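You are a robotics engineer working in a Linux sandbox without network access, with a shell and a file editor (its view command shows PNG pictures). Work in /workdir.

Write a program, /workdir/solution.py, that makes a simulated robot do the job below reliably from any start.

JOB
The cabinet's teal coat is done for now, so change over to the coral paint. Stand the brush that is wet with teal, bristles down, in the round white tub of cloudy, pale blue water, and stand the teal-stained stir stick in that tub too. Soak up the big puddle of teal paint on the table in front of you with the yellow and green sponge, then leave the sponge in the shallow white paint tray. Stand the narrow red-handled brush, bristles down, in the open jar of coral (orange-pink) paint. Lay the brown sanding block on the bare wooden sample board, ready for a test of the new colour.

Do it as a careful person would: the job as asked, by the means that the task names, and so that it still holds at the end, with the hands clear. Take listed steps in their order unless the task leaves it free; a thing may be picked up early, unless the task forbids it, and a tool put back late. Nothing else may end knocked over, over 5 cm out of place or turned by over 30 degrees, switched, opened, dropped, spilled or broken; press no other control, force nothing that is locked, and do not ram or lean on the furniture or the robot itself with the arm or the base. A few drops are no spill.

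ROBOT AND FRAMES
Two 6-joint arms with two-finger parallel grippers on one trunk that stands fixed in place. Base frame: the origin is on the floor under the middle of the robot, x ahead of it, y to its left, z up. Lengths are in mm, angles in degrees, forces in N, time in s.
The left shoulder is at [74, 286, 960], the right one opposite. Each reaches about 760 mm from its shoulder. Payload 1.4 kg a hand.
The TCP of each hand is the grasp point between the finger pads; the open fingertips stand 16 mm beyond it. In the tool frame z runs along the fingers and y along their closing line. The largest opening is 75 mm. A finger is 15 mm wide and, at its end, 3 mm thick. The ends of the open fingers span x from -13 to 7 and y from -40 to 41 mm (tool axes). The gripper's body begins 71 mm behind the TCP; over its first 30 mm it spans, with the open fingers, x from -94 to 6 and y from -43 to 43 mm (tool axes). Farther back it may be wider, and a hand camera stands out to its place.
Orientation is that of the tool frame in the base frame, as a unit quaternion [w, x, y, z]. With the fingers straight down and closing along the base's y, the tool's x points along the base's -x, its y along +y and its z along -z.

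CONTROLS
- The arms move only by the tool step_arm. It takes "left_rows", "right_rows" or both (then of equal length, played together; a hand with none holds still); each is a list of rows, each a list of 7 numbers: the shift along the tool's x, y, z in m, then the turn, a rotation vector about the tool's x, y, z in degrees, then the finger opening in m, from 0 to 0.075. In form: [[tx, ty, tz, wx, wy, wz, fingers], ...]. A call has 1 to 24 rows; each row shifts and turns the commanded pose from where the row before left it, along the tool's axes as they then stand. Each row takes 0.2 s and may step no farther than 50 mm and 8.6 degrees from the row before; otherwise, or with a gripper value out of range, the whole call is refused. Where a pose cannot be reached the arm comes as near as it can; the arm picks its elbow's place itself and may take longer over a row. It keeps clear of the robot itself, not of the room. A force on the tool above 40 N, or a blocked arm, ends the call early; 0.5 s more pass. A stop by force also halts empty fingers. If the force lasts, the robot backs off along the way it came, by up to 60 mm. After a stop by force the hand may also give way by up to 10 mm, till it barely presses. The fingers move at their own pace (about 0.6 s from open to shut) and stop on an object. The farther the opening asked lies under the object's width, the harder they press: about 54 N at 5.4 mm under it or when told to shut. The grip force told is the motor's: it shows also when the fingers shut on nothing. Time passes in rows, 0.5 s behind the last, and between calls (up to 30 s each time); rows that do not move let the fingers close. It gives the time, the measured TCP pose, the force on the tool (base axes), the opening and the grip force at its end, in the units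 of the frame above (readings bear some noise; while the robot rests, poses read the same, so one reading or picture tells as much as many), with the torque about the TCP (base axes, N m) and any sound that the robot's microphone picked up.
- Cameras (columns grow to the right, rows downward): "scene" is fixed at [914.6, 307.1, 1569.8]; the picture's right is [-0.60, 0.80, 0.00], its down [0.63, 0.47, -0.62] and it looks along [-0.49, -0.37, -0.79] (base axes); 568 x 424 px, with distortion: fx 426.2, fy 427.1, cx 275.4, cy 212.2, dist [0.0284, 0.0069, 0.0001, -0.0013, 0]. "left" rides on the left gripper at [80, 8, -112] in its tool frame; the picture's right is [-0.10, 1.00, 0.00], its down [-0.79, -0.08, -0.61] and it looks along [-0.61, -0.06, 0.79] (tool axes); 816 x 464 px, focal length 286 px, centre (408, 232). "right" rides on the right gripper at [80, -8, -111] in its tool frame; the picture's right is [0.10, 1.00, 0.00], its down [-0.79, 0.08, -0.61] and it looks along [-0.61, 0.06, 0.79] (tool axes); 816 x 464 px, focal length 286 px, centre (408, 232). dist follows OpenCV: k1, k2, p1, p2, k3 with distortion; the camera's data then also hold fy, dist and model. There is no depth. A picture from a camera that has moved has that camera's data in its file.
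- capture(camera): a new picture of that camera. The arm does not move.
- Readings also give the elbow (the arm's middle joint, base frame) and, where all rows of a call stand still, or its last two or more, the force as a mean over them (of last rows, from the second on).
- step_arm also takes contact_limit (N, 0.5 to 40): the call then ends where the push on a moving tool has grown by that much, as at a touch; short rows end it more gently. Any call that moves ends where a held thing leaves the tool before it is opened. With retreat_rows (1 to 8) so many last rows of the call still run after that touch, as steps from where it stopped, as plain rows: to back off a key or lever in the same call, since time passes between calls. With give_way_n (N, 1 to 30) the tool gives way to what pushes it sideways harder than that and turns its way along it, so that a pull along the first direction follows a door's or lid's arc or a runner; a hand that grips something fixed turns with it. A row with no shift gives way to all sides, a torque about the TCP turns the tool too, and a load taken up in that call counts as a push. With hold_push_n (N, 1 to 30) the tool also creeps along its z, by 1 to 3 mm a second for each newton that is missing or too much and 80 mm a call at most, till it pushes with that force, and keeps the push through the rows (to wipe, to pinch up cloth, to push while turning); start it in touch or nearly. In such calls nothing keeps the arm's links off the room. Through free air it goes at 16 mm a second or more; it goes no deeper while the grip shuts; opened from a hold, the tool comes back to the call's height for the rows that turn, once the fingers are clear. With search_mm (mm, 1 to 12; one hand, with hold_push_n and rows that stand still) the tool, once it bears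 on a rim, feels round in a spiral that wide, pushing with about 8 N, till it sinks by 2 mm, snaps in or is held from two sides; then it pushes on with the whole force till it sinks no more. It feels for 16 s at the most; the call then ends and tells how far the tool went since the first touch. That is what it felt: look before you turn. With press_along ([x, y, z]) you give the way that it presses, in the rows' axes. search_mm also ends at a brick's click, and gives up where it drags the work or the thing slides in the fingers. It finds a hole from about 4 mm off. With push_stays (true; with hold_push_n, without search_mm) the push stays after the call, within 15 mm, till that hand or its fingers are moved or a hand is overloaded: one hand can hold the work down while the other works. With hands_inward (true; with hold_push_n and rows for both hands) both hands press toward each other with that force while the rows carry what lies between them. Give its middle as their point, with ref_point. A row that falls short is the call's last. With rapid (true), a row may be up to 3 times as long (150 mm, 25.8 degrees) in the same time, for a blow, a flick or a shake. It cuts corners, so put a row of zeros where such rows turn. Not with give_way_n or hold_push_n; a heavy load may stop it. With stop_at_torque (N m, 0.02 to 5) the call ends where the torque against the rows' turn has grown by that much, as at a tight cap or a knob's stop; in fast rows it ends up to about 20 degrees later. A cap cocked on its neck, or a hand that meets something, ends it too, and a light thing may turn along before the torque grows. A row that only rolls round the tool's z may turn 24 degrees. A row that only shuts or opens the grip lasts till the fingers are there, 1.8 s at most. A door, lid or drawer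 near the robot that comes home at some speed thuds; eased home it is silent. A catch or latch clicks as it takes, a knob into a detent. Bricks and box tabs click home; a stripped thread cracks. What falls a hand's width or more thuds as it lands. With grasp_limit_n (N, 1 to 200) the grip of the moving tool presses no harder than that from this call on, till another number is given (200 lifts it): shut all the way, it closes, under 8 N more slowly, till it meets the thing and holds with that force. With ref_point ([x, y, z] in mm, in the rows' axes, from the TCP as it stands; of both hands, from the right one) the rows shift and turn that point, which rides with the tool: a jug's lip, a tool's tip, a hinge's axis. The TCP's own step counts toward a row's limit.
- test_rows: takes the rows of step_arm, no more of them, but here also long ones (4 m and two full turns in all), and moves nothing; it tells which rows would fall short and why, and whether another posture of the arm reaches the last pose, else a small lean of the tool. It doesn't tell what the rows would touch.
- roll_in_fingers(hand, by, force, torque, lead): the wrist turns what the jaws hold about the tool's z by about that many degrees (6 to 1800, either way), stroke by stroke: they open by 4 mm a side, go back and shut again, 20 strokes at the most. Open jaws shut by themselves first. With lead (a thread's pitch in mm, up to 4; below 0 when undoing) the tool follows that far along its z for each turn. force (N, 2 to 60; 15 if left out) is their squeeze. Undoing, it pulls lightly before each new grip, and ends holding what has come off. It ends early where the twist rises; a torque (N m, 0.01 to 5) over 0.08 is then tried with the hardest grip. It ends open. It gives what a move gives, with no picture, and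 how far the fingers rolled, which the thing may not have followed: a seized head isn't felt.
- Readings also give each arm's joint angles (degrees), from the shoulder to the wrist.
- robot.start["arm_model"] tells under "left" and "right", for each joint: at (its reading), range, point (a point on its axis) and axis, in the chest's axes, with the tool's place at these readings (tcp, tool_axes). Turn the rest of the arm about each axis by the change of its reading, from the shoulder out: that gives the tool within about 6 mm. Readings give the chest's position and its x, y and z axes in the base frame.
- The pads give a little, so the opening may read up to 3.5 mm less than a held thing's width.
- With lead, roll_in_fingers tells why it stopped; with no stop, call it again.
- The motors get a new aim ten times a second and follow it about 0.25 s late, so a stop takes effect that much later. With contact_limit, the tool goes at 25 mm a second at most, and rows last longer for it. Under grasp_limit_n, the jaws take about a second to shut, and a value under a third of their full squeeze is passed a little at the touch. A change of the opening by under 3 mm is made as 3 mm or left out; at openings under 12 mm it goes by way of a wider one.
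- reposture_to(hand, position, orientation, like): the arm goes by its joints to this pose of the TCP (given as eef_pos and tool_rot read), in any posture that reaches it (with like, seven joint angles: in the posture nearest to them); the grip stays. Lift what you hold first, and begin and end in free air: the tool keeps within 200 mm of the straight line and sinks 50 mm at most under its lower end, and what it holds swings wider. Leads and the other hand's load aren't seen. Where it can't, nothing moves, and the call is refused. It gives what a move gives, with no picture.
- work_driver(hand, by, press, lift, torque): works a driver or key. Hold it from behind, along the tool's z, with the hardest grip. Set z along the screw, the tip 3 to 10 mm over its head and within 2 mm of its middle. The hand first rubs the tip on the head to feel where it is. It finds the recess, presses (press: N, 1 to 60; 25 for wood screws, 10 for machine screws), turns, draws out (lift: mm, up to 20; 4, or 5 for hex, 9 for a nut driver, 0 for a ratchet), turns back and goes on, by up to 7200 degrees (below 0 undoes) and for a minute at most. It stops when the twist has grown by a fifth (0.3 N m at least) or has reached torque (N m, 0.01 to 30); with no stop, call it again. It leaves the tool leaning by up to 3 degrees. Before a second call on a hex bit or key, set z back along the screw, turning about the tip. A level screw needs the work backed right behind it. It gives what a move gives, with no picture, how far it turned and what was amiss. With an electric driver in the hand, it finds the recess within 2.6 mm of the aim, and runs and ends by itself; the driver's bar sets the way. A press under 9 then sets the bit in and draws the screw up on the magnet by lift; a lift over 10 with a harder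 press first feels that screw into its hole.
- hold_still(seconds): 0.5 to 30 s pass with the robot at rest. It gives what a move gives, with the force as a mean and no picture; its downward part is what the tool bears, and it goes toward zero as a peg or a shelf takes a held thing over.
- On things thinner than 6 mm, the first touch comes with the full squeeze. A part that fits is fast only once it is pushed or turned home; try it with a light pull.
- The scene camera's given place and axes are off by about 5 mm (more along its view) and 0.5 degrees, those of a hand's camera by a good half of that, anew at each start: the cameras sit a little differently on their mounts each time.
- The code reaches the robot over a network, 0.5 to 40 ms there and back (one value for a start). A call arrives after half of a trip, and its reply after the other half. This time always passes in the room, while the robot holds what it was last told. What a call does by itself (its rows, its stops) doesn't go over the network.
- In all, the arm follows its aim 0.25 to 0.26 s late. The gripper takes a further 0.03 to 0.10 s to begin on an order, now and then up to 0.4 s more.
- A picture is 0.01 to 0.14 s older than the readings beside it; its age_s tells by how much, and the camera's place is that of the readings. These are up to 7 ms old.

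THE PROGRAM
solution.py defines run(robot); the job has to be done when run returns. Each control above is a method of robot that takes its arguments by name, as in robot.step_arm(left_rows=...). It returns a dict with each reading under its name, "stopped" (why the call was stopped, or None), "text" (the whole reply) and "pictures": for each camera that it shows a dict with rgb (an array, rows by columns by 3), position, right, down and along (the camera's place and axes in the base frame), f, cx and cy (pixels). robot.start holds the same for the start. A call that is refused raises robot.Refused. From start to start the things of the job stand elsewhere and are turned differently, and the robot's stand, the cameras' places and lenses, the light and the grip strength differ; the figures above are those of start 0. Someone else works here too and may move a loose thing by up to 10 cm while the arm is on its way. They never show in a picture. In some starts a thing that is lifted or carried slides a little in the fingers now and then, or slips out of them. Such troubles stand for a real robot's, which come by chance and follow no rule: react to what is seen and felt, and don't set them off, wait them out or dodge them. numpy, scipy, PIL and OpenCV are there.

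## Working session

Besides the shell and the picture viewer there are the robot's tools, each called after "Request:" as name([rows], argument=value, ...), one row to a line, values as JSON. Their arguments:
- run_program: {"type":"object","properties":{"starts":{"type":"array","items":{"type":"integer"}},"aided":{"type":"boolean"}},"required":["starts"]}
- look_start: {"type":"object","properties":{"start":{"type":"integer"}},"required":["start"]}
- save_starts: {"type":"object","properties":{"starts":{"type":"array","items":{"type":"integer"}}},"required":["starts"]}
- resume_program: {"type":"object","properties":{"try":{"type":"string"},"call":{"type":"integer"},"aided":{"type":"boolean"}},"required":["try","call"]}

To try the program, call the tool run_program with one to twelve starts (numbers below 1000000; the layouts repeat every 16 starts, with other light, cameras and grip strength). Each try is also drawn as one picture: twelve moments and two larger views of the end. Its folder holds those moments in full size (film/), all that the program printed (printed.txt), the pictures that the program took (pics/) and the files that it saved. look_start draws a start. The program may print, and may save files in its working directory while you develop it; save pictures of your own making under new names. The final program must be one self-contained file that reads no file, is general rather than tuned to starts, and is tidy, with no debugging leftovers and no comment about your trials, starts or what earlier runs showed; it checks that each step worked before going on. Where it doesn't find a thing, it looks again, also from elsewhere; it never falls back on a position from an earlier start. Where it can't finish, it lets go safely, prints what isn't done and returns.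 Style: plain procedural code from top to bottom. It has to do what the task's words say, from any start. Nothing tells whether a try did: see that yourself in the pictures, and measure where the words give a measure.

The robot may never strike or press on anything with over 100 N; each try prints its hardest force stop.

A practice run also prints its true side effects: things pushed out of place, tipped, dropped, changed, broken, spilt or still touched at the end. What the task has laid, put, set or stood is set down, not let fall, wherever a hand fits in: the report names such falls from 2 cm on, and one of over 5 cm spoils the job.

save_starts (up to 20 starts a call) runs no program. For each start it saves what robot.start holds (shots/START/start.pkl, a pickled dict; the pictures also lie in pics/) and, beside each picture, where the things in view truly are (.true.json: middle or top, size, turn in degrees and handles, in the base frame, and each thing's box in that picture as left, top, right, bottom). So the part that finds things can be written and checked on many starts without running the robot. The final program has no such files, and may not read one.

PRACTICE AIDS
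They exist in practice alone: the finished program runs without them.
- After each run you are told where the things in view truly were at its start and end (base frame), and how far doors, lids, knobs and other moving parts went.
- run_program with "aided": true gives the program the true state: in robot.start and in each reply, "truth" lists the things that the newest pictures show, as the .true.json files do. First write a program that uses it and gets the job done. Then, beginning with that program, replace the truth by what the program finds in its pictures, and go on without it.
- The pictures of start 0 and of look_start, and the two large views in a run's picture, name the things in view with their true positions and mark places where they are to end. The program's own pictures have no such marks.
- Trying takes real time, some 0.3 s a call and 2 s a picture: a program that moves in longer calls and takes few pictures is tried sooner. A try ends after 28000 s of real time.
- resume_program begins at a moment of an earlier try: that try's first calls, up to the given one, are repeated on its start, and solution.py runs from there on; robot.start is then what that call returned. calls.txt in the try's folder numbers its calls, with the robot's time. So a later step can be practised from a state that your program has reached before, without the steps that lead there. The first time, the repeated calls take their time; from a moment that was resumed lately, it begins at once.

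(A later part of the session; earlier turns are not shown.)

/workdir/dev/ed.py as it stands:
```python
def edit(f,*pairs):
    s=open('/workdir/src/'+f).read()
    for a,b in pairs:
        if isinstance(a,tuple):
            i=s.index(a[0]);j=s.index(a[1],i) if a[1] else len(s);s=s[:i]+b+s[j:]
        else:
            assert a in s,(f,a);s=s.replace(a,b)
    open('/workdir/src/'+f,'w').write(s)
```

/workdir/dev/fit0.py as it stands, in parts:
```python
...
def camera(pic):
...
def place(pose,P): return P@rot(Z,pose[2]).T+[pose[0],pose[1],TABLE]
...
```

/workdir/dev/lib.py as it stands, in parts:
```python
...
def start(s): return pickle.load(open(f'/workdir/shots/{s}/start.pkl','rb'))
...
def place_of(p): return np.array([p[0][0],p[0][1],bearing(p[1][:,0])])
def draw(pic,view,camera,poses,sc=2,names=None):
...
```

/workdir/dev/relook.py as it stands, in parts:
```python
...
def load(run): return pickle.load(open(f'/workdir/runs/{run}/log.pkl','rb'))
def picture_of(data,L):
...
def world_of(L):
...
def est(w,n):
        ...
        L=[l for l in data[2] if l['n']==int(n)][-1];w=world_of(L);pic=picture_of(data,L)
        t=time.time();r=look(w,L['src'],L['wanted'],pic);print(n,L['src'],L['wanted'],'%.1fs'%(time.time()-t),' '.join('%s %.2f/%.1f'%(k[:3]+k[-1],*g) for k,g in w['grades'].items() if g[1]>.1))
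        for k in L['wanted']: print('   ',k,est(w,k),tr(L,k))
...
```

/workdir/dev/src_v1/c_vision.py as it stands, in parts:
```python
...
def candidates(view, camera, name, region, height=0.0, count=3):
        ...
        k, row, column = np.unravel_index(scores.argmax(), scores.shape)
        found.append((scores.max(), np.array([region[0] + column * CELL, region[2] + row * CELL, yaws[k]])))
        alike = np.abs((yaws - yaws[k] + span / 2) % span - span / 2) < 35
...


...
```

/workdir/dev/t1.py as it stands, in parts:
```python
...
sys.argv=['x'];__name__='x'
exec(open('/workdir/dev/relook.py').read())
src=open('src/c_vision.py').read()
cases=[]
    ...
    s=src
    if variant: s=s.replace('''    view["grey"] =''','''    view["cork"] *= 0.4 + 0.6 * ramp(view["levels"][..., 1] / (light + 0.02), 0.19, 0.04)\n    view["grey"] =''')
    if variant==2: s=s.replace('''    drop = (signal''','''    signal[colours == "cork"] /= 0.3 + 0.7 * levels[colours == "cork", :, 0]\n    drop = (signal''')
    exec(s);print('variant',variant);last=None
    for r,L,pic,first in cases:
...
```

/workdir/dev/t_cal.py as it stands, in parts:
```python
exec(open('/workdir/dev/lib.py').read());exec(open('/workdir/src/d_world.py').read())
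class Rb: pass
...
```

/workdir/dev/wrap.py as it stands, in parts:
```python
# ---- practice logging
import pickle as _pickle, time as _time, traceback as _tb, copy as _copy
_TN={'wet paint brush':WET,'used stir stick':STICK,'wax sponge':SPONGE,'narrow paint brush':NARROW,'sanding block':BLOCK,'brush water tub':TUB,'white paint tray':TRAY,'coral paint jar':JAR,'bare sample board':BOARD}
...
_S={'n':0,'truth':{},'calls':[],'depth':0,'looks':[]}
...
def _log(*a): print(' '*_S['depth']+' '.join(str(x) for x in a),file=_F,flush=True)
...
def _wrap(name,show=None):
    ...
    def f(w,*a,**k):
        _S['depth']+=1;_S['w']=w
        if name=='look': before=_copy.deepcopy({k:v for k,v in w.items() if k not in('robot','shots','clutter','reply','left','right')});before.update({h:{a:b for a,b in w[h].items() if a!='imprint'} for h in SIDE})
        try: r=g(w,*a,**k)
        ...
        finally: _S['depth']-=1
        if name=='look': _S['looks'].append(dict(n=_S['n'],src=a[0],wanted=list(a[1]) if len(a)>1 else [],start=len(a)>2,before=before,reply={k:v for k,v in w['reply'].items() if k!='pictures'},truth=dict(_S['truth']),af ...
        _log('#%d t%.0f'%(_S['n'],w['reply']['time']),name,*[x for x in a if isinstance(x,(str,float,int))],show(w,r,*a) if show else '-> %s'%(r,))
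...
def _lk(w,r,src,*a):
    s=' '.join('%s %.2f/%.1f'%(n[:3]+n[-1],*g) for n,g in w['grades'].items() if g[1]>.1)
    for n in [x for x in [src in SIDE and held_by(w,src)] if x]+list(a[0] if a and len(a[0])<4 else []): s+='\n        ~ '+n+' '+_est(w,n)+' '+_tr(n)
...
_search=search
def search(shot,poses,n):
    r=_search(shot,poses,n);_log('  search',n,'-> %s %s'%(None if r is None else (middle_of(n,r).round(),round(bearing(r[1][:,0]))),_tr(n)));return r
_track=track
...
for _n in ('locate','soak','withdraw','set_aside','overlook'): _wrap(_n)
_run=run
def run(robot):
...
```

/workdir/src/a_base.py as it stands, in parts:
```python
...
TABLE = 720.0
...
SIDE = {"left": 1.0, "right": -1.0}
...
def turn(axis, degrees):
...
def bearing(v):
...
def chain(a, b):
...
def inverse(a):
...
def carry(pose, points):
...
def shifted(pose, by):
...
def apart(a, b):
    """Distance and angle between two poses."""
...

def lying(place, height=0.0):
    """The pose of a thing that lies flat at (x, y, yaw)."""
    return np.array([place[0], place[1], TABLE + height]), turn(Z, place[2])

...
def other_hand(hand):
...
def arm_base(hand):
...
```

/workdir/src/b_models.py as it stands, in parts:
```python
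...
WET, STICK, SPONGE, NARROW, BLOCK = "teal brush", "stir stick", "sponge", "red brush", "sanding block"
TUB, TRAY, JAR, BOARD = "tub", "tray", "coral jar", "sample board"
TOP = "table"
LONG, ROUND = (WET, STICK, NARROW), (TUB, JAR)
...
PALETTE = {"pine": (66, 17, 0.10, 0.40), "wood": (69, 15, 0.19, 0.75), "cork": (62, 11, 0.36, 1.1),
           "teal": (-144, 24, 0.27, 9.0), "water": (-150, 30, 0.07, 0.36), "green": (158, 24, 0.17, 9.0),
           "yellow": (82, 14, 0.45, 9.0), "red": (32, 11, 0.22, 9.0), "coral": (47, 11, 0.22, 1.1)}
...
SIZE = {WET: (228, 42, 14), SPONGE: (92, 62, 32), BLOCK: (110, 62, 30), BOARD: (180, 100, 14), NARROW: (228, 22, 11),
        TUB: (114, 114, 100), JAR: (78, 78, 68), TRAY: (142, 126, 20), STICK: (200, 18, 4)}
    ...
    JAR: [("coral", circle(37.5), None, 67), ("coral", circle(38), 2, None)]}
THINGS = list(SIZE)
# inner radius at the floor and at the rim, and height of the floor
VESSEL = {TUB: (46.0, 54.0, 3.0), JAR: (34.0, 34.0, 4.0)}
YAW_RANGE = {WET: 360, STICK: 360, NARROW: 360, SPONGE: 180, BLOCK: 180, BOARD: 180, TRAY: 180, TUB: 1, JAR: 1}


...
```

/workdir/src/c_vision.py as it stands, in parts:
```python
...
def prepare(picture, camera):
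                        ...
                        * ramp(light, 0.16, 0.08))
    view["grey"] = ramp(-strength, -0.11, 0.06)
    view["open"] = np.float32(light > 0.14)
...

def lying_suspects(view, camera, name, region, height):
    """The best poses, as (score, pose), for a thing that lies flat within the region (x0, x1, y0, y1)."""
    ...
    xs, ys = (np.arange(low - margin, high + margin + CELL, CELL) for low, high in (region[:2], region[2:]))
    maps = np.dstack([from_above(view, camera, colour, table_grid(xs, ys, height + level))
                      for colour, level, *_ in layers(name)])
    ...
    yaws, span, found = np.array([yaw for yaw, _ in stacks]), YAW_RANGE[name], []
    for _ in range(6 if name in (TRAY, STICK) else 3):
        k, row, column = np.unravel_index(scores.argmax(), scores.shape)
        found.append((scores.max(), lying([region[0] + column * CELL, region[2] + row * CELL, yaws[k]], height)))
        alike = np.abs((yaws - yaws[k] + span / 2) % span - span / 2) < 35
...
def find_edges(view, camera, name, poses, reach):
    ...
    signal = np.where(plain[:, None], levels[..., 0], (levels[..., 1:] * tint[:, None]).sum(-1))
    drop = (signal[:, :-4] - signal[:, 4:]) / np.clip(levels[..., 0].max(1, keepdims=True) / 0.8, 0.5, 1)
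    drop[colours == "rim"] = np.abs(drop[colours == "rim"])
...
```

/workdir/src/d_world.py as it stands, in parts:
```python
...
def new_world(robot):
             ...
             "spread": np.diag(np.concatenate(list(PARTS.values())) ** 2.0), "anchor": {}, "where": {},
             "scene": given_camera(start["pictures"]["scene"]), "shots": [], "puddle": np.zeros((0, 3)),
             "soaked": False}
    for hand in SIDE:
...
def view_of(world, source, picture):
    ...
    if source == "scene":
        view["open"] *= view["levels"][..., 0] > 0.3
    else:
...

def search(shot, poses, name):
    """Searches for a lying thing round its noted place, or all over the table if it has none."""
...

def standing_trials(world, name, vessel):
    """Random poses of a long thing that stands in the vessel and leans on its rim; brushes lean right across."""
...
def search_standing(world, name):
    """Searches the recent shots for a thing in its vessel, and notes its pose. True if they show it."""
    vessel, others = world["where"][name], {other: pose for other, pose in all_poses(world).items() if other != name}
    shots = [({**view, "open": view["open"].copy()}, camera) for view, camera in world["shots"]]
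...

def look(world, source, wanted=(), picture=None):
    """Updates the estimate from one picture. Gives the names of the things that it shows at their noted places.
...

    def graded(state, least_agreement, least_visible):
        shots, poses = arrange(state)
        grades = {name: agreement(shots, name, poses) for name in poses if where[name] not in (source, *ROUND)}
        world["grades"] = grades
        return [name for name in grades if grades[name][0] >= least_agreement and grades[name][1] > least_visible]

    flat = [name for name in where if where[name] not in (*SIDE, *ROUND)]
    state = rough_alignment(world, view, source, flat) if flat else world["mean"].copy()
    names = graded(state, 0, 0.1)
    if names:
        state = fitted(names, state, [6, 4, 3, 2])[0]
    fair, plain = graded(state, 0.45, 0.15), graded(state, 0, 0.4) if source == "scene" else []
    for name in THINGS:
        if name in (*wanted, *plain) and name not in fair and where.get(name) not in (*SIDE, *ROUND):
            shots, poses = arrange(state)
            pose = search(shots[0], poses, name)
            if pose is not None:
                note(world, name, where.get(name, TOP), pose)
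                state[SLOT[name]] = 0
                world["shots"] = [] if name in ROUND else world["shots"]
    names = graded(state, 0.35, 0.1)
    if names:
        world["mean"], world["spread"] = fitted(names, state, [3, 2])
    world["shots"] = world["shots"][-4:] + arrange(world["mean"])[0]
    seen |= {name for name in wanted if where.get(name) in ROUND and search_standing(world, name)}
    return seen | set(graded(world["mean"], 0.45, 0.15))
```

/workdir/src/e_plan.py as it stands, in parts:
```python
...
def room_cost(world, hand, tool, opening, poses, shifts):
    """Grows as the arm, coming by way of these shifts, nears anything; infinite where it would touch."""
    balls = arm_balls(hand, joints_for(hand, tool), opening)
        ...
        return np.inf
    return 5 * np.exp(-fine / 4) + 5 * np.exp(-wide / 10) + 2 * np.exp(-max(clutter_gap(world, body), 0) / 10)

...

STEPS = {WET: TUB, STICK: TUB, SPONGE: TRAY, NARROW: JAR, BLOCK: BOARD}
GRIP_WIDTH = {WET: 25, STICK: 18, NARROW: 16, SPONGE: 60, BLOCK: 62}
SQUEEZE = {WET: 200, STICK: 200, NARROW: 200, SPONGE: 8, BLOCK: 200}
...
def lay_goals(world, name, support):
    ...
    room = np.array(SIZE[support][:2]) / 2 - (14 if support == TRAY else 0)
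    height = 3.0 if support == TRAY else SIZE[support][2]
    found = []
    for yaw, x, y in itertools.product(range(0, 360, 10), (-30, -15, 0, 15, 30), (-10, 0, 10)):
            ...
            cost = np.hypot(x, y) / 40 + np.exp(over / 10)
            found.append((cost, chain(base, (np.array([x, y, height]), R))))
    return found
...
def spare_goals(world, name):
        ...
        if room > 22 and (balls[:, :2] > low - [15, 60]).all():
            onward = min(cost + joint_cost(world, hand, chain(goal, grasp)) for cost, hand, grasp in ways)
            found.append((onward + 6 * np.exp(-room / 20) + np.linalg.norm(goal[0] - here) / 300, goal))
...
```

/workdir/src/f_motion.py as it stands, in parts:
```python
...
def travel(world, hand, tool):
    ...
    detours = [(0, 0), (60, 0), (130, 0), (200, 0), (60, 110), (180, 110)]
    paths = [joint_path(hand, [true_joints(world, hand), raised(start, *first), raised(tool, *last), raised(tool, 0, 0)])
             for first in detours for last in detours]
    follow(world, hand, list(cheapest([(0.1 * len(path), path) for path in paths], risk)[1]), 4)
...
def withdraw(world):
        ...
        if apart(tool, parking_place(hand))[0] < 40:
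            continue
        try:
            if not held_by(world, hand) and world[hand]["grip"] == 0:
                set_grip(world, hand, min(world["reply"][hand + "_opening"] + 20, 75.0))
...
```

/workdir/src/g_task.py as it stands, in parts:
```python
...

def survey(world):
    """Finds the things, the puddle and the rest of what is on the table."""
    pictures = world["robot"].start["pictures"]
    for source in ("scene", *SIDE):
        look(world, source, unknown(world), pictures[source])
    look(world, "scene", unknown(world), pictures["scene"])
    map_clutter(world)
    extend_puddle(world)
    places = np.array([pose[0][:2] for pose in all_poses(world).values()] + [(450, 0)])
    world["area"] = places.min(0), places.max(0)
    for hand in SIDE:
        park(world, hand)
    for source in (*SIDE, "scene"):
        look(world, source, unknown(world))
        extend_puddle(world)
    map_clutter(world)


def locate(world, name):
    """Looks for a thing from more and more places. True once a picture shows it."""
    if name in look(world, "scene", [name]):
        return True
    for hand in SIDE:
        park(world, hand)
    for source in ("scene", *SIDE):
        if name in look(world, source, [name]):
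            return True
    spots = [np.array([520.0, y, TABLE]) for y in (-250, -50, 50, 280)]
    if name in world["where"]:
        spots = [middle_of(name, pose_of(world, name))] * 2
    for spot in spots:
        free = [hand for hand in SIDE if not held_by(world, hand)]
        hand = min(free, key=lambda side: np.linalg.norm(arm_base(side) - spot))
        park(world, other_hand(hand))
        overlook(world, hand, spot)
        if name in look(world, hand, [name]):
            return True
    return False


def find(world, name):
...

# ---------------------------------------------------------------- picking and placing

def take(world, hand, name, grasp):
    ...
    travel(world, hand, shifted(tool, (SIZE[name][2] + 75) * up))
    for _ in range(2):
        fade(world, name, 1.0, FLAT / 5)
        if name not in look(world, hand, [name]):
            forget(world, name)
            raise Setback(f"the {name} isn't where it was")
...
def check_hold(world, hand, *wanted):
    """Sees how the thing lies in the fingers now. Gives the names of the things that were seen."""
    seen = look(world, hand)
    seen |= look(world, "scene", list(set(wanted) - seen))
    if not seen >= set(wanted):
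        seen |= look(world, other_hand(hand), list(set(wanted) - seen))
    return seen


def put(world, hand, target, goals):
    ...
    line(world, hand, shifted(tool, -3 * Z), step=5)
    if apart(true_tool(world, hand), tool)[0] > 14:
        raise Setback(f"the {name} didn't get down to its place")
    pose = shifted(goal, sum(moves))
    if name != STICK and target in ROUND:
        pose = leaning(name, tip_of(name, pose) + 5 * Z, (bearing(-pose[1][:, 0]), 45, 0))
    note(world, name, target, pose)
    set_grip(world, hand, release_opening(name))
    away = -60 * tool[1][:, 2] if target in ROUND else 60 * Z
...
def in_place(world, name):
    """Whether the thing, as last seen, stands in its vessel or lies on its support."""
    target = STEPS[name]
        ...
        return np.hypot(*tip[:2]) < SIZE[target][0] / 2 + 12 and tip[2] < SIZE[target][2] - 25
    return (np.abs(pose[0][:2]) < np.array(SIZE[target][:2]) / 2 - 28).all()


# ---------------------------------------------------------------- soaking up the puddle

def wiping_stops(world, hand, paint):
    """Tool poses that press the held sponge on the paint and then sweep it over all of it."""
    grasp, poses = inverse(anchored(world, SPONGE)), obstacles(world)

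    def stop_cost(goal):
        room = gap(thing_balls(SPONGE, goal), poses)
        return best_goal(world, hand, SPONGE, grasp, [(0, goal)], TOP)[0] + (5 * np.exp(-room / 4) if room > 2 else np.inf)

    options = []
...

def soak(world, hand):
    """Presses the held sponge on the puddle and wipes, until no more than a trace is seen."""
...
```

```bash
cd /workdir; cp -r src dev/src_v3; cat > dev/e1.py <<'P'
exec(open('/workdir/dev/ed.py').read())
edit('b_models.py',('"green": (158, 24, 0.17, 9.0)','"green": (158, 24, 0.13, 9.0)'),
('''THINGS = list(SIZE)
''','''THINGS = list(SIZE)
STEPS = {WET: TUB, STICK: TUB, SPONGE: TRAY, NARROW: JAR, BLOCK: BOARD}
# the height at which things lie on each support
SUPPORT = {TOP: 0.0, TRAY: 3.0, BOARD: 14.0}
'''))
edit('c_vision.py',
('''    view["grey"] =''','''    view["cork"] *= 0.4 + 0.6 * ramp(view["levels"][..., 1] / (light + 0.02), 0.19, 0.04)
    view["grey"] ='''),
('''    drop = (signal''','''    signal[colours == "cork"] /= 0.3 + 0.7 * levels[colours == "cork", :, 0]
    drop = (signal'''),
('def lying_suspects(view, camera, name, region, height):','def lying_suspects(view, camera, name, region):'),
('table_grid(xs, ys, height + level)','table_grid(xs, ys, level)'),
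('range(6 if name in (TRAY, STICK) else 3)','range(6 if name in (TRAY, STICK, BLOCK) else 3)'),
('yaws[k]], height)))','yaws[k]])))'))
edit('a_base.py',('def lying(place, height=0.0):','def lying(place):'),('TABLE + height]), turn(Z, place[2])','TABLE]), turn(Z, place[2])'))
edit('d_world.py',
('''"puddle": np.zeros((0, 3)),
             "soaked": False}''','''"puddle": np.zeros((0, 3)),
             "soaked": False, "wipes": 0, "laid": set(), "snags": []}'''),
(('def search(shot, poses, name):','def standing_trials'),'''def support_under(name, pose, poses):
    """What a thing that lies at this pose rests on."""
    for support in (TRAY, BOARD):
        if name in STEPS and support in poses:
            if (np.abs(carry(inverse(poses[support]), pose[0])[:2]) < np.array(SIZE[support][:2]) / 2).all():
                return support
    return TOP


def search(shot, poses, name, anywhere):
    """Searches for a lying thing, round its noted place or all over the table. Gives its pose, or None."""
    region = WORK_AREA if anywhere else np.repeat(poses[name][0][:2], 2) + [-135, 135, -135, 135]
    others, suspects = {other: pose for other, pose in poses.items() if other != name}, []
    for score, pose in lying_suspects(*shot, name, region):
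        sight = shot[1][0] - pose[0]
        suspects.append((score, shifted(pose, sight / sight[2] * SUPPORT[support_under(name, pose, others)])))
    return best_suspect([shot], name, suspects, others, 0.8 * looseness(name, TOP))


'''),
('vessel, others = world["where"][name], {other','vessel, others = STEPS[name], {other'),
('def look(world, source, wanted=(), picture=None):','def look(world, source, wanted=(), anywhere=False, picture=None):'),
('''        world["grades"] = grades
''',''),
(('''    for name in THINGS:
        if name in (*wanted, *plain)''','''    names = graded(state, 0.35, 0.1)'''),'''    for name in THINGS:
        roaming = name in wanted and (anywhere or name not in where)
        if name not in fair and (roaming or name in (*wanted, *plain) and where[name] in SUPPORT):
            shots, poses = arrange(state)
            pose = search(shots[0], poses, name, roaming)
            if pose is not None:
                note(world, name, support_under(name, pose, poses), pose)
                state[SLOT[name]] = 0
                world["shots"] = [] if name in ROUND else world["shots"]
'''),
('flat = [name for name in where if where[name] not in (*SIDE, *ROUND)]','flat = [name for name in where if where[name] in SUPPORT]'))
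edit('e_plan.py',
('''STEPS = {WET: TUB, STICK: TUB, SPONGE: TRAY, NARROW: JAR, BLOCK: BOARD}
''',''),
('''    height = 3.0 if support == TRAY else SIZE[support][2]
''',''),('np.array([x, y, height]), R','np.array([x, y, SUPPORT[support]]), R'),
('''    """Grows as the arm, coming by way of these shifts, nears anything; infinite where it would touch."""''',
'''    """Grows as the arm, coming by way of these shifts, nears anything or a pose that has failed; infinite at touch."""'''),
('''    return 5 * np.exp(-fine / 4) + 5 * np.exp(-wide / 10) + 2 * np.exp(-max(clutter_gap(world, body), 0) / 10)''',
'''    failed = sum(np.exp(-(np.linalg.norm((snag[0] - tool[0])[:2]) / 35)**2 - (apart(snag, tool)[1] / 15)**2)
                 for snag in world["snags"])
    crowded = 5 * np.exp(-fine / 4) + 5 * np.exp(-wide / 10) + 2 * np.exp(-max(clutter_gap(world, body), 0) / 10)
    return crowded + 2 * failed'''),
('''            onward = min(cost + joint_cost(world, hand, chain(goal, grasp)) for cost, hand, grasp in ways)''',
'''            onward = min(cost + min(joint_cost(world, hand, chain(goal, grasp)), 20) for cost, hand, grasp in ways)'''))
edit('f_motion.py',
('''            continue
        try:''','''            continue
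        world["snags"].append(tool)
        try:'''),
('''    paths = [joint_path(hand, [true_joints(world, hand), raised(start, *first), raised(tool, *last), raised(tool, 0, 0)])
             for first in detours for last in detours]''','''    here, there = true_joints(world, hand), within_limits(world, hand, tool)
    paths = [joint_path(hand, [here, raised(start, *first), raised(tool, *last), there])
             for first in detours for last in detours]'''))
edit('g_task.py',
(('def survey(world):','# ---------------------------------------------------------------- picking'),'''def survey(world):
    """Finds the things, the puddle and the rest of what is on the table in the first pictures."""
    for source in ("scene", *SIDE, "scene"):
        look(world, source, unknown(world), picture=world["robot"].start["pictures"][source])
    map_clutter(world)
    extend_puddle(world)
    places = np.array([pose[0][:2] for pose in all_poses(world).values()] + [(450, 0)])
    world["area"] = places.min(0), places.max(0)


def review(world):
    """Parks the arms and looks the table over with every camera."""
    for hand in SIDE:
        park(world, hand)
    for source in (*SIDE, "scene"):
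        look(world, source, unknown(world))
        extend_puddle(world)
    map_clutter(world)


def locate(world, name, anywhere):
    """Looks for a thing from more and more places. True once a picture shows it."""
    if name in look(world, "scene", [name], anywhere):
        return True
    for hand in SIDE:
        park(world, hand)
    for source in ("scene", *SIDE):
        if name in look(world, source, [name], anywhere):
            return True
    spots = [np.array([520.0, y, TABLE]) for y in (-280, -80, 80, 280)]
    for spot in spots if anywhere else [middle_of(name, pose_of(world, name))] * 2:
        free = [hand for hand in SIDE if not held_by(world, hand)]
        hand = min(free, key=lambda side: np.linalg.norm(arm_base(side) - spot))
        park(world, other_hand(hand))
        overlook(world, hand, spot)
        if name in look(world, hand, [name], anywhere):
            return True
    return False


def find(world, name):
    """Makes sure where a thing is: near its noted place, anywhere on the table, or else in its vessel."""
    if name in world["where"] and locate(world, name, False) or locate(world, name, True):
        return
    if world["where"].get(name) in ROUND:
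        print(f"The {name} was stood in the {STEPS[name]} and lies nowhere else, but no picture shows it there.")
    elif not (name in LONG and STEPS[name] in world["where"] and search_standing(world, name)):
        forget(world, name)
        raise Setback(f"the {name} can't be found")


'''),
('''    for _ in range(2):
        fade(world, name, 1.0, FLAT / 5)
        if name not in look(world, hand, [name]):
''','''    for close in (False, True):
        fade(world, name, 1.0, FLAT / 5)
        if not (name in look(world, hand, [name]) or name in look(world, "scene", [name]) or close):
'''),
('''    """Sees how the thing lies in the fingers now. Gives the names of the things that were seen."""
    seen = look(world, hand)
    seen |= look(world, "scene", list(set(wanted) - seen))
    if not seen >= set(wanted):
        seen |= look(world, other_hand(hand), list(set(wanted) - seen))
    return seen
''','''    """Sees how the thing lies in the fingers now, and whether the wanted things are still in their places."""
    missing = set(wanted) - look(world, hand)
    missing -= look(world, "scene", missing)
    if missing:
        look(world, other_hand(hand), missing)
'''),
('''    if apart(true_tool(world, hand), tool)[0] > 14:''','''    if target != TOP and apart(true_tool(world, hand), tool)[0] > 14:'''),
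('''    if name != STICK and target in ROUND:
        pose = leaning(name, tip_of(name, pose) + 5 * Z, (bearing(-pose[1][:, 0]), 45, 0))
    note(world, name, target, pose)
''','''    if target == TOP:
        pose = lying([*pose[0][:2], bearing(pose[1][:, 0])])
    elif target in ROUND:
        pose = leaning(name, tip_of(name, pose) + 5 * Z, (bearing(-pose[1][:, 0]), 25 if name == STICK else 45, 0))
    note(world, name, target, pose)
    world["laid"].add((name, target))
'''),
('''    """Whether the thing, as last seen, stands in its vessel or lies on its support."""''','''    """Whether the thing, as last seen, stands in its vessel or lies on the support that it was set down on."""'''),
('''    return (np.abs(pose[0][:2]) < np.array(SIZE[target][:2]) / 2 - 28).all()''','''    return (name, target) in world["laid"] and (np.abs(pose[0][:2]) < np.array(SIZE[target][:2]) / 2 - 28).all()'''),
('''        room = gap(thing_balls(SPONGE, goal), poses)
        return best_goal(world, hand, SPONGE, grasp, [(0, goal)], TOP)[0] + (5 * np.exp(-room / 4) if room > 2 else np.inf)
''','''        room = gap(thing_balls(SPONGE, goal), poses)
        return best_goal(world, hand, SPONGE, grasp, [(5 * np.exp(-room / 4), goal)] if room > 2 else [], TOP)[0]
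'''),
(('def soak(world, hand):',None),'''def paint_left(world, hand, spot):
    """The teal points round the spot, in whichever of two pictures shows more of them."""
    overlook(world, hand, spot)
    found = []
    for source in (hand, "scene"):
        look(world, source)
        points = paint_in_view(world)
        found.append(points[np.linalg.norm(points - spot, axis=1) < 95])
    return max(found, key=len)


def soak(world, hand):
    """Presses the held sponge on the puddle and wipes, until no more than a trace is seen."""
    for y in (-120, 0, -240, 120):
        if len(world["puddle"]) < TRACE:
            paint_left(world, hand, np.array([470.0, y, TABLE]))
            extend_puddle(world)
    paint = world["puddle"]
    while len(paint) >= TRACE and world["wipes"] < 6:
        stops = wiping_stops(world, hand, paint)
        world["wipes"] += 1
        if not stops:
            set_aside(world, hand)
            raise Setback("the sponge doesn't reach the puddle as it was held")
        travel(world, hand, shifted(stops[0], 40 * Z))
        hold = anchored(world, SPONGE)
        check_hold(world, hand)
        stops = [shifted(chain(chain(stop, hold), inverse(anchored(world, SPONGE))), -3 * Z) for stop in stops]
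        line(world, hand, stops[0], step=6)
        world["reply"] = world["robot"].hold_still(seconds=2.5)
        line(world, hand, *stops[1:], *stops[1:2], stops[0], step=5)
        line(world, hand, shifted(stops[0], 50 * Z))
        paint = paint_left(world, hand, world["puddle"].mean(0))
        world["soaked"] = len(paint) < TRACE


# ---------------------------------------------------------------- the job

def set_aside(world, hand):
    """Lays what the hand holds on a free part of the table; one end first, if it has swung too far to lie flat."""
    name, goals = held_by(world, hand), []
    for (cost, flat), tilt in itertools.product(spare_goals(world, name), range(-80, 81, 20)):
        goal = flat[0], flat[1] @ turn(Y, tilt)
        goals.append((cost + abs(tilt) / 2, shifted(goal, -table_gap(thing_balls(name, goal)) * Z)))
    put(world, hand, TOP, goals)


def advance(world, name):
    """Does the next part of one thing's step."""
    target = STEPS[name]
    for hand in SIDE:
        if held_by(world, hand) not in (name, None):
            set_aside(world, hand)
    if world["where"].get(name) not in SIDE:
        find(world, target)
        find(world, name)
        if in_place(world, name):
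            return
        move = plan(world, name)
        if not move:
            raise Setback(f"no way was found to take the {name} to the {target}")
        thing, destination, goals, (hand, grasp) = move
        take(world, hand, thing, grasp)
        if destination == TOP:
            put(world, hand, TOP, goals)
            return
    hand = world["where"][name]
    if name == SPONGE and not world["soaked"]:
        soak(world, hand)
    goals = goals_for(world, name)
    if best_goal(world, hand, name, inverse(anchored(world, name)), goals, target)[1] is None:
        set_aside(world, hand)
        return
    put(world, hand, target, goals)
    park(world, hand)
    look(world, hand)
    if name == STICK and in_place(world, WET):
        look(world, other_hand(hand), [WET])
    find(world, name)


def clear_hands(world):
    """Sets down whatever is still held, and parks the arms."""
    for hand in SIDE:
        if held_by(world, hand):
            set_aside(world, hand)
        park(world, hand)


def check_result(world):
    """Looks once more for every thing that should be in its place by now."""
    for source in SIDE:
        look(world, source)
    for name in STEPS:
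        if in_place(world, name):
            find(world, name)


def attempt(world, action, *arguments):
    """True if the action ran through; after a setback the hands are lifted clear."""
    try:
        action(world, *arguments)
        return True
    except (Setback, world["robot"].Refused) as reason:
        print(f"Setback: {reason}")
        withdraw(world)
        return False


def run(robot):
    world = new_world(robot)
    survey(world)
    attempt(world, review)
    for tries in (9, 4):
        for name in STEPS:
            world["snags"] = []
            for _ in range(tries):
                if not in_place(world, name):
                    attempt(world, advance, name)
        for _ in range(4):
            if attempt(world, clear_hands):
                attempt(world, check_result)
                break
        if all(in_place(world, name) for name in STEPS):
            break
    if not world["soaked"]:
        print("Not done: the puddle isn't soaked up.")
    for name, target in STEPS.items():
        if not in_place(world, name):
            print(f"Not done: the {name} isn't at the {target}.")
'''),
('''# ---------------------------------------------------------------- soaking up the puddle
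''','''# ---------------------------------------------------------------- soaking up the puddle

# so many points of paint, each 2 mm square, are no more than a few drops
TRACE = 20

'''))
s=open('/workdir/dev/wrap.py').read()
s=s.replace("wanted=list(a[1]) if len(a)>1 else [],start=len(a)>2,","wanted=list(a[1]) if len(a)>1 else [],anywhere=len(a)>2 and a[2],start='picture' in k,")
s=s.replace("for n,g in w['grades'].items() if g[1]>.1)","for n,g in _S['grades'].items() if g[1]>.1)")
s=s.replace("if name=='look': before=","if name=='look': _S['grades']={};before=")
s=s.replace("""def search(shot,poses,n):
    r=_search(shot,poses,n);_log('  search',n,""","""_agree=agreement
def agreement(shots,n,poses):
    r=_agree(shots,n,poses)
    if _sys._getframe(1).f_code.co_name!='fit_alone': _S['grades'][n]=r
    return r
def search(shot,poses,n,anyw):
    r=_search(shot,poses,n,anyw);_log('  search',n,anyw,""")
s=s.replace("import pickle as _pickle,","import sys as _sys, pickle as _pickle,")
s=s.replace("_run=run","_wrap('paint_left',lambda w,r,*a:'!!LEFT %d of %d'%(len(r),len(w['puddle'])))\n_run=run")
open('/workdir/dev/wrap.py','w').write(s)
s=open('/workdir/dev/relook.py').read()
s=s.replace("r=look(w,L['src'],L['wanted'],pic)","r=look(w,L['src'],L['wanted'],L.get('anywhere',False),pic);w['grades']={k:agreement(w['shots'][-1:],k,all_poses(w)) for k in w['where']}")
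open('/workdir/dev/relook.py','w').write(s)
P
python dev/e1.py && dev/build.sh && export OMP_NUM_THREADS=1 && python dev/relook.py 014_start2 92,100 && python dev/relook.py 014_start10 133 && python dev/relook.py 014_start1 237,238; cat dev/t_look.py; python -m pyflakes solution.py 2>&1 | head
```

```text
1792 lines
92 right ['sponge'] 0.6s teah 0.05/0.3 spoe 0.90/1.0 tubb 0.60/0.7 tray 0.90/0.6 stik 0.03/0.7
    sponge EST table c[595, -222, 736] yaw 166 tilt 0 TRUE c[594, -224, 736] yaw None tilt None
100 right ['sponge'] 0.5s teah 0.10/0.3 tubb 0.56/0.7 tray 0.93/0.6 stik 0.03/0.7 spoe 0.91/1.0
    sponge EST table c[595, -222, 736] yaw 166 tilt 0 TRUE c[594, -224, 736] yaw None tilt None
133 right ['sponge'] 0.6s teah 0.20/0.3 spoe 0.84/1.0 samd 0.47/0.9 corr 0.85/1.0 tray 0.85/0.5 stik 0.00/0.1
    sponge EST table c[595, -272, 736] yaw 12 tilt 0 TRUE c[586, -277, 736] yaw None tilt None
237 left [] 0.4s teah 0.02/0.5 sank 0.63/0.8 samd 0.98/0.5 tubb 0.61/0.3
238 scene ['sanding block'] 0.4s teah 0.76/0.4 spoe 1.00/1.0 sank 0.81/0.7 samd 1.00/0.3 tubb 0.89/0.6 corr 0.80/1.0 tray 1.00/1.0 stik 0.83/0.4
    sanding block EST sample board c[722, 123, 749] yaw 174 tilt 0 TRUE c[672, 151, 749] yaw -2.0 tilt 0
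exec(open('/workdir/dev/lib.py').read())
for s in range(int(sys.argv[1]),int(sys.argv[2])):
    rb=fake(s);T=truth(s);t0=time.time();w=new_world(rb)
    out=[]
    for src in ('scene','right','left'):
        seen=look(w,src,[n for n in THINGS if n not in w['where']],rb.start['pictures'][src])
        out.append(src[0]+':'+','.join(n[:3]+n[-1]+'%.2f/%.1f'%g for n,g in w['grades'].items() if g[1]>.3 and g[0]<.55))
    e=np.array([perr(n,place_of(pose_of(w,n)),T[n]) if n in w['where'] else [99,99,99] for n in THINGS])
    print(s,'%.1fs'%(time.time()-t0),'mean',e.mean(0),'maxdev',np.abs(e-e.mean(0)).max(0),*out)
python3.13: No module named pyflakes
```

```bash
cd /workdir; export OMP_NUM_THREADS=1; cat > dev/t1.py <<'P'
import sys
sys.argv=['x'];__name__='x'
exec(open('/workdir/dev/relook.py').read())
data=load('014_start1');L=[l for l in data[2] if l['n']==238][-1];w=world_of(L);pic=picture_of(data,L)
print(est(w,BLOCK),est(w,BOARD),np.sqrt(np.diag(w['spread'])[SLOT[BLOCK]]))
_a=agreement
def agreement(s,n,p):
    r=_a(s,n,p)
    if n==BLOCK: print(sys._getframe(1).f_code.co_name,place_of(p[n]),np.array(r)*100)
    return r
_l=lying_suspects
def lying_suspects(*a):
    r=_l(*a);print([(round(s,2),place_of(p)) for s,p in r]);return r
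look(w,'scene',[BLOCK],False,pic)
v,c=w['shots'][-1];im=draw(pic,v,c,all_poses(w),sc=4,names=[BLOCK]);u=(project(v,c,pose_of(w,BOARD)[0])*4).astype(int)
ck=cv2.cvtColor(np.uint8(cv2.resize(v['cork']*.7+.3*v['open'],None,fx=4,fy=4)*255),cv2.COLOR_GRAY2BGR)
cv2.imwrite('dev/v.png',np.hstack([a[u[1]-250:u[1]+200,u[0]-280:u[0]+280] for a in (im,ck)]))
P
python dev/t1.py
```

```text
EST sample board c[688, 129, 749] yaw 175 tilt 0 EST table c[683, 129, 727] yaw -5 tilt 0 [2.1 1.3 0.  0.  0.  0.5]
graded [687.9 130.2 175.3] [44.7 51.4]
graded [688.2 129.4 175.2] [44.7 51.4]
graded [688.2 129.4 175.2] [44.7 51.4]
[(np.float32(0.63), array([715.2, 123.4, 112.5])), (np.float32(0.58), array([691.2, 123.4,  75. ])), (np.float32(0.58), array([715.2, 135.4, 172.5])), (np.float32(0.57), array([661.2, 105.4, 172.5])), (np.float32(0.55), array([679.2, 126.4,  30. ])), (np.float32(0.53), array([706.2, 102.4,   0. ]))]
fit_alone [715.5 109.3 110.1] [27.1 79.7]
fit_alone [693.5 104.8  75.9] [33.9 83.8]
fit_alone [721.9 123.6 174.3] [81.5 73. ]
fit_alone [658.  102.7 174.7] [59.6 63.5]
fit_alone [683.5 116.4  29.5] [32.7 66.2]
fit_alone [719.4  98.   -3.3] [50.  81.1]
graded [721.9 123.6 174.3] [81.5 73. ]
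graded [722.  123.5 174.5] [81.5 73. ]
```

View /workdir/dev/v.png

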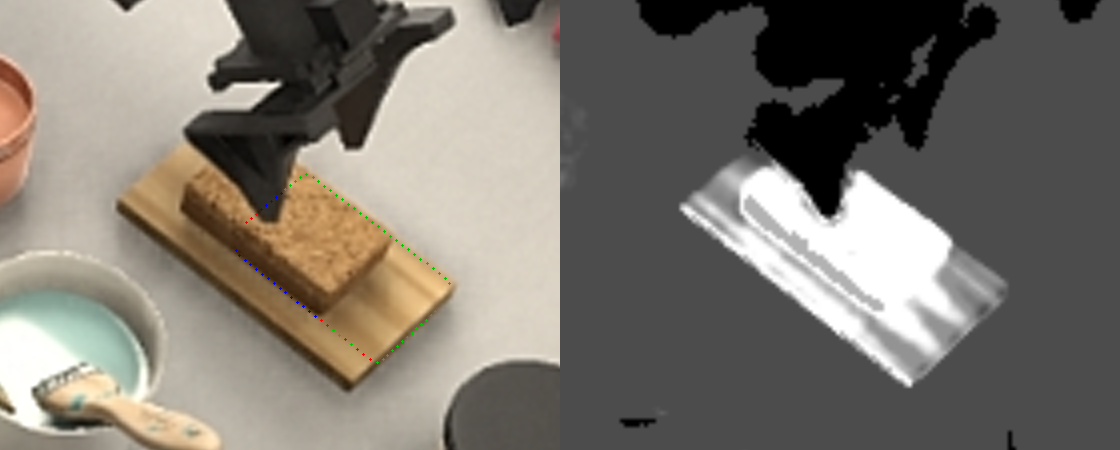

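```bash
cd /workdir; cat > dev/e1.py <<'P'
exec(open('/workdir/dev/ed.py').read())
edit('d_world.py',
('''view["open"] *= view["levels"][..., 0] > 0.3''','''view["open"] *= (view["levels"][..., 0] > 0.3) | (np.abs(view["levels"][..., 1:]).sum(-1) > 0.14)'''),
('''    return best_suspect([shot], name, suspects,''','''    if name in poses and not anywhere:
        suspects.append((suspects[0][0] + 0.15, poses[name]))
    return best_suspect([shot], name, suspects,'''),
(('''    def graded(state''',None),'''    def graded(state, least_agreement, least_visible):
        shots, poses = arrange(state)
        grades = {name: agreement(shots, name, poses) for name in poses if where[name] not in (source, *ROUND)}
        return {name: agree for name, (agree, visible) in grades.items()
                if agree >= least_agreement and visible > least_visible}

    flat = [name for name in where if where[name] in SUPPORT]
    state = rough_alignment(world, view, source, flat) if flat else world["mean"].copy()
    names = list(graded(state, 0, 0.1))
    if names:
        state = fitted(names, state, [6, 4, 3, 2])[0]
    grades, plain = graded(state, 0, 0.15), graded(state, 0, 0.4) if source == "scene" else {}
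    for name in THINGS:
        roaming = name in wanted and (anywhere or name not in where)
        # a long thing that was moved lengthways still fits in part
        doubtful = grades.get(name, 0) < (0.8 if name in LONG and name in wanted else 0.45)
        if doubtful and (roaming or name in (*wanted, *plain) and where[name] in SUPPORT):
            shots, poses = arrange(state)
            pose = search(shots[0], poses, name, roaming)
            if pose is not None and (grades.get(name, 0) < 0.45 or apart(pose, poses[name])[0] > 8):
                note(world, name, support_under(name, pose, poses), pose)
                state[SLOT[name]] = 0
                world["shots"] = [] if name in ROUND else world["shots"]
    names = list(graded(state, 0.35, 0.1))
    if names:
        world["mean"], world["spread"] = fitted(names, state, [3, 2])
    world["shots"] = world["shots"][-4:] + arrange(world["mean"])[0]
    seen |= {name for name in wanted if where.get(name) in ROUND and search_standing(world, name)}
    return seen | set(graded(world["mean"], 0.45, 0.15))
'''))
s=open('/workdir/dev/t_look.py').read()
s=s.replace("rb.start['pictures'][src])","picture=rb.start['pictures'][src]);w['grades']={k:agreement(w['shots'][-1:],k,all_poses(w)) for k in w['where']}")
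open('/workdir/dev/t_look.py','w').write(s)
P
python dev/e1.py && dev/build.sh && export OMP_NUM_THREADS=1 && python dev/relook.py 014_start1 238 && python dev/relook.py 014_start0 204 && python dev/relook.py 014_start10 12;  (timeout 500 python dev/t_look.py 16 46 > dev/a.txt 2>&1 & timeout 500 python dev/t_look.py 46 76 > dev/b.txt 2>&1; wait); cat dev/a.txt dev/b.txt | sed 's/mean.*maxdev//' | awk '{printf "%s   ", $0; if (NR%2==0) print ""}'
```

```text
1797 lines
238 scene ['sanding block'] 0.3s teah 0.78/0.4 spoe 1.00/1.0 sank 0.66/0.8 samd 1.00/0.7 tubb 0.89/0.6 corr 0.80/1.0 tray 1.00/1.0 stik 0.83/0.4
    sanding block EST sample board c[688, 129, 749] yaw 175 tilt 0 TRUE c[672, 151, 749] yaw -2.0 tilt 0
204 scene ['sanding block'] 0.4s spoe 1.00/1.0 sank 0.79/0.7 samd 0.99/0.8 redh 1.00/0.7 tubb 0.80/0.6 corr 1.00/0.8 tray 0.97/1.0 stik 0.73/0.4
    sanding block EST sample board c[668, 216, 749] yaw 142 tilt 0 TRUE c[671, 205, 749] yaw 141.0 tilt 0
12 right ['teal brush'] 1.0s teah 0.82/0.8 spoe 1.00/0.3 corr 0.94/0.5
    teal brush EST table c[460, -161, 727] yaw -89 tilt 0 TRUE c[452, -168, 727] yaw -90.0 tilt 0
16 6.5s  [0.7 1.7 0.2] s: r: l:corr0.35/0.5   17 6.9s  [1.9 2.3 0.7] s: r: l:   
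18 6.2s  [3.2 5.5 0.4] s: r: l:   19 7.2s  [2.8 3.7 0.7] s: r: l:   
20 6.4s  [1.7 2.6 0.5] s: r: l:   21 7.2s  [1.8 4.4 0.4] s: r: l:   
22 5.9s  [1.8 2.2 0.6] s: r: l:   23 5.4s  [1.  2.5 0.4] s: r: l:   
24 5.3s  [2.8 2.8 1. ] s: r:corr0.48/0.8 l:   25 5.8s  [1.5 0.5 0.7] s: r: l:   
26 5.9s  [1.3 4.6 0.6] s: r: l:   27 6.1s  [2.4 3.4 0.5] s: r: l:   
28 6.3s  [2.  2.9 0.5] s: r: l:   29 5.3s  [3.9 2.8 0.8] s: r: l:   
30 6.1s  [2.  2.2 0.6] s: r: l:   31 6.3s  [1.9 1.5 0.3] s: r: l:   
32 8.5s  [1.9 4.2 0.3] s: r: l:corr0.42/0.7   33 6.3s  [2.1 2.1 0.6] s: r: l:   
34 5.6s  [1.2 3.9 0.2] s: r: l:   35 6.0s  [1.8 2.1 0.6] s: r: l:   
36 5.6s  [1.  2.1 0.5] s: r: l:   37 5.6s  [2.1 3.2 0.6] s: r: l:   
38 5.7s  [2.9 3.2 0.6] s: r: l:   39 6.3s  [1.7 2.8 0.6] s: r: l:   
40 6.3s  [1.  1.2 0.6] s: r: l:   41 6.2s  [2.  3.9 0.8] s: r: l:   
42 6.0s  [1.  1.9 0.4] s: r: l:   43 5.8s  [2.  3.3 0.5] s: r: l:   
44 5.7s  [1.3 1.4 0.3] s: r: l:   45 5.0s  [1.4 1.3 0.6] s: r: l:   
46 6.3s  [4.1 3.2 0.8] s: r: l:   47 6.3s  [2.3 2.9 0.3] s: r: l:   
48 6.4s  [2.8 5.  0.5] s: r: l:corr0.44/0.5   49 7.0s  [1.9 1.8 0.7] s: r: l:   
50 6.7s  [2.  3.6 0.5] s: r: l:   51 7.1s  [2.5 4.8 0.5] s: r: l:   
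52 7.0s  [1.4 3.  0.4] s: r: l:   53 5.7s  [0.6 1.2 0.5] s: r: l:   
54 5.3s  [1.9 1.7 0.6] s: r: l:   55 5.6s  [2.5 5.5 0.5] s: r:corr0.50/0.4 l:   
56 6.0s  [3.  2.4 0.6] s: r: l:   57 6.0s  [2.  1.8 0.7] s: r: l:   
58 6.1s  [1.4 1.3 0.2] s: r: l:   59 5.6s  [1.8 3.4 0.4] s: r: l:   
60 6.8s  [1.1 2.2 0.6] s: r: l:   61 7.6s  [2.4 2.5 0.6] s: r: l:   
62 7.9s  [2.5 3.  0.7] s: r: l:   63 6.1s  [0.7 1.7 0.2] s: r: l:   
64 6.3s  [1.  1.7 0.2] s: r: l:corr0.24/0.6   65 5.6s  [1.6 1.7 0.7] s: r: l:   
66 5.7s  [1.1 0.9 0.3] s: r: l:   67 6.4s  [1.2 2.9 0.6] s: r: l:   
68 5.8s  [2.4 2.  0.5] s: r: l:   69 6.4s  [1.4 1.9 0.3] s: r: l:   
70 6.0s  [3.3 5.4 0.6] s: r: l:   71 6.2s  [1.8 4.2 0.5] s: r: l:   
72 6.6s  [1.7 2.4 0.5] s: r:corr0.53/0.8 l:   73 6.0s  [1.8 3.1 0.7] s: r: l:   
74 5.2s  [2.6 2.5 0.3] s: r: l:   75 4.8s  [1.2 2.3 0.4] s: r: l:   
```

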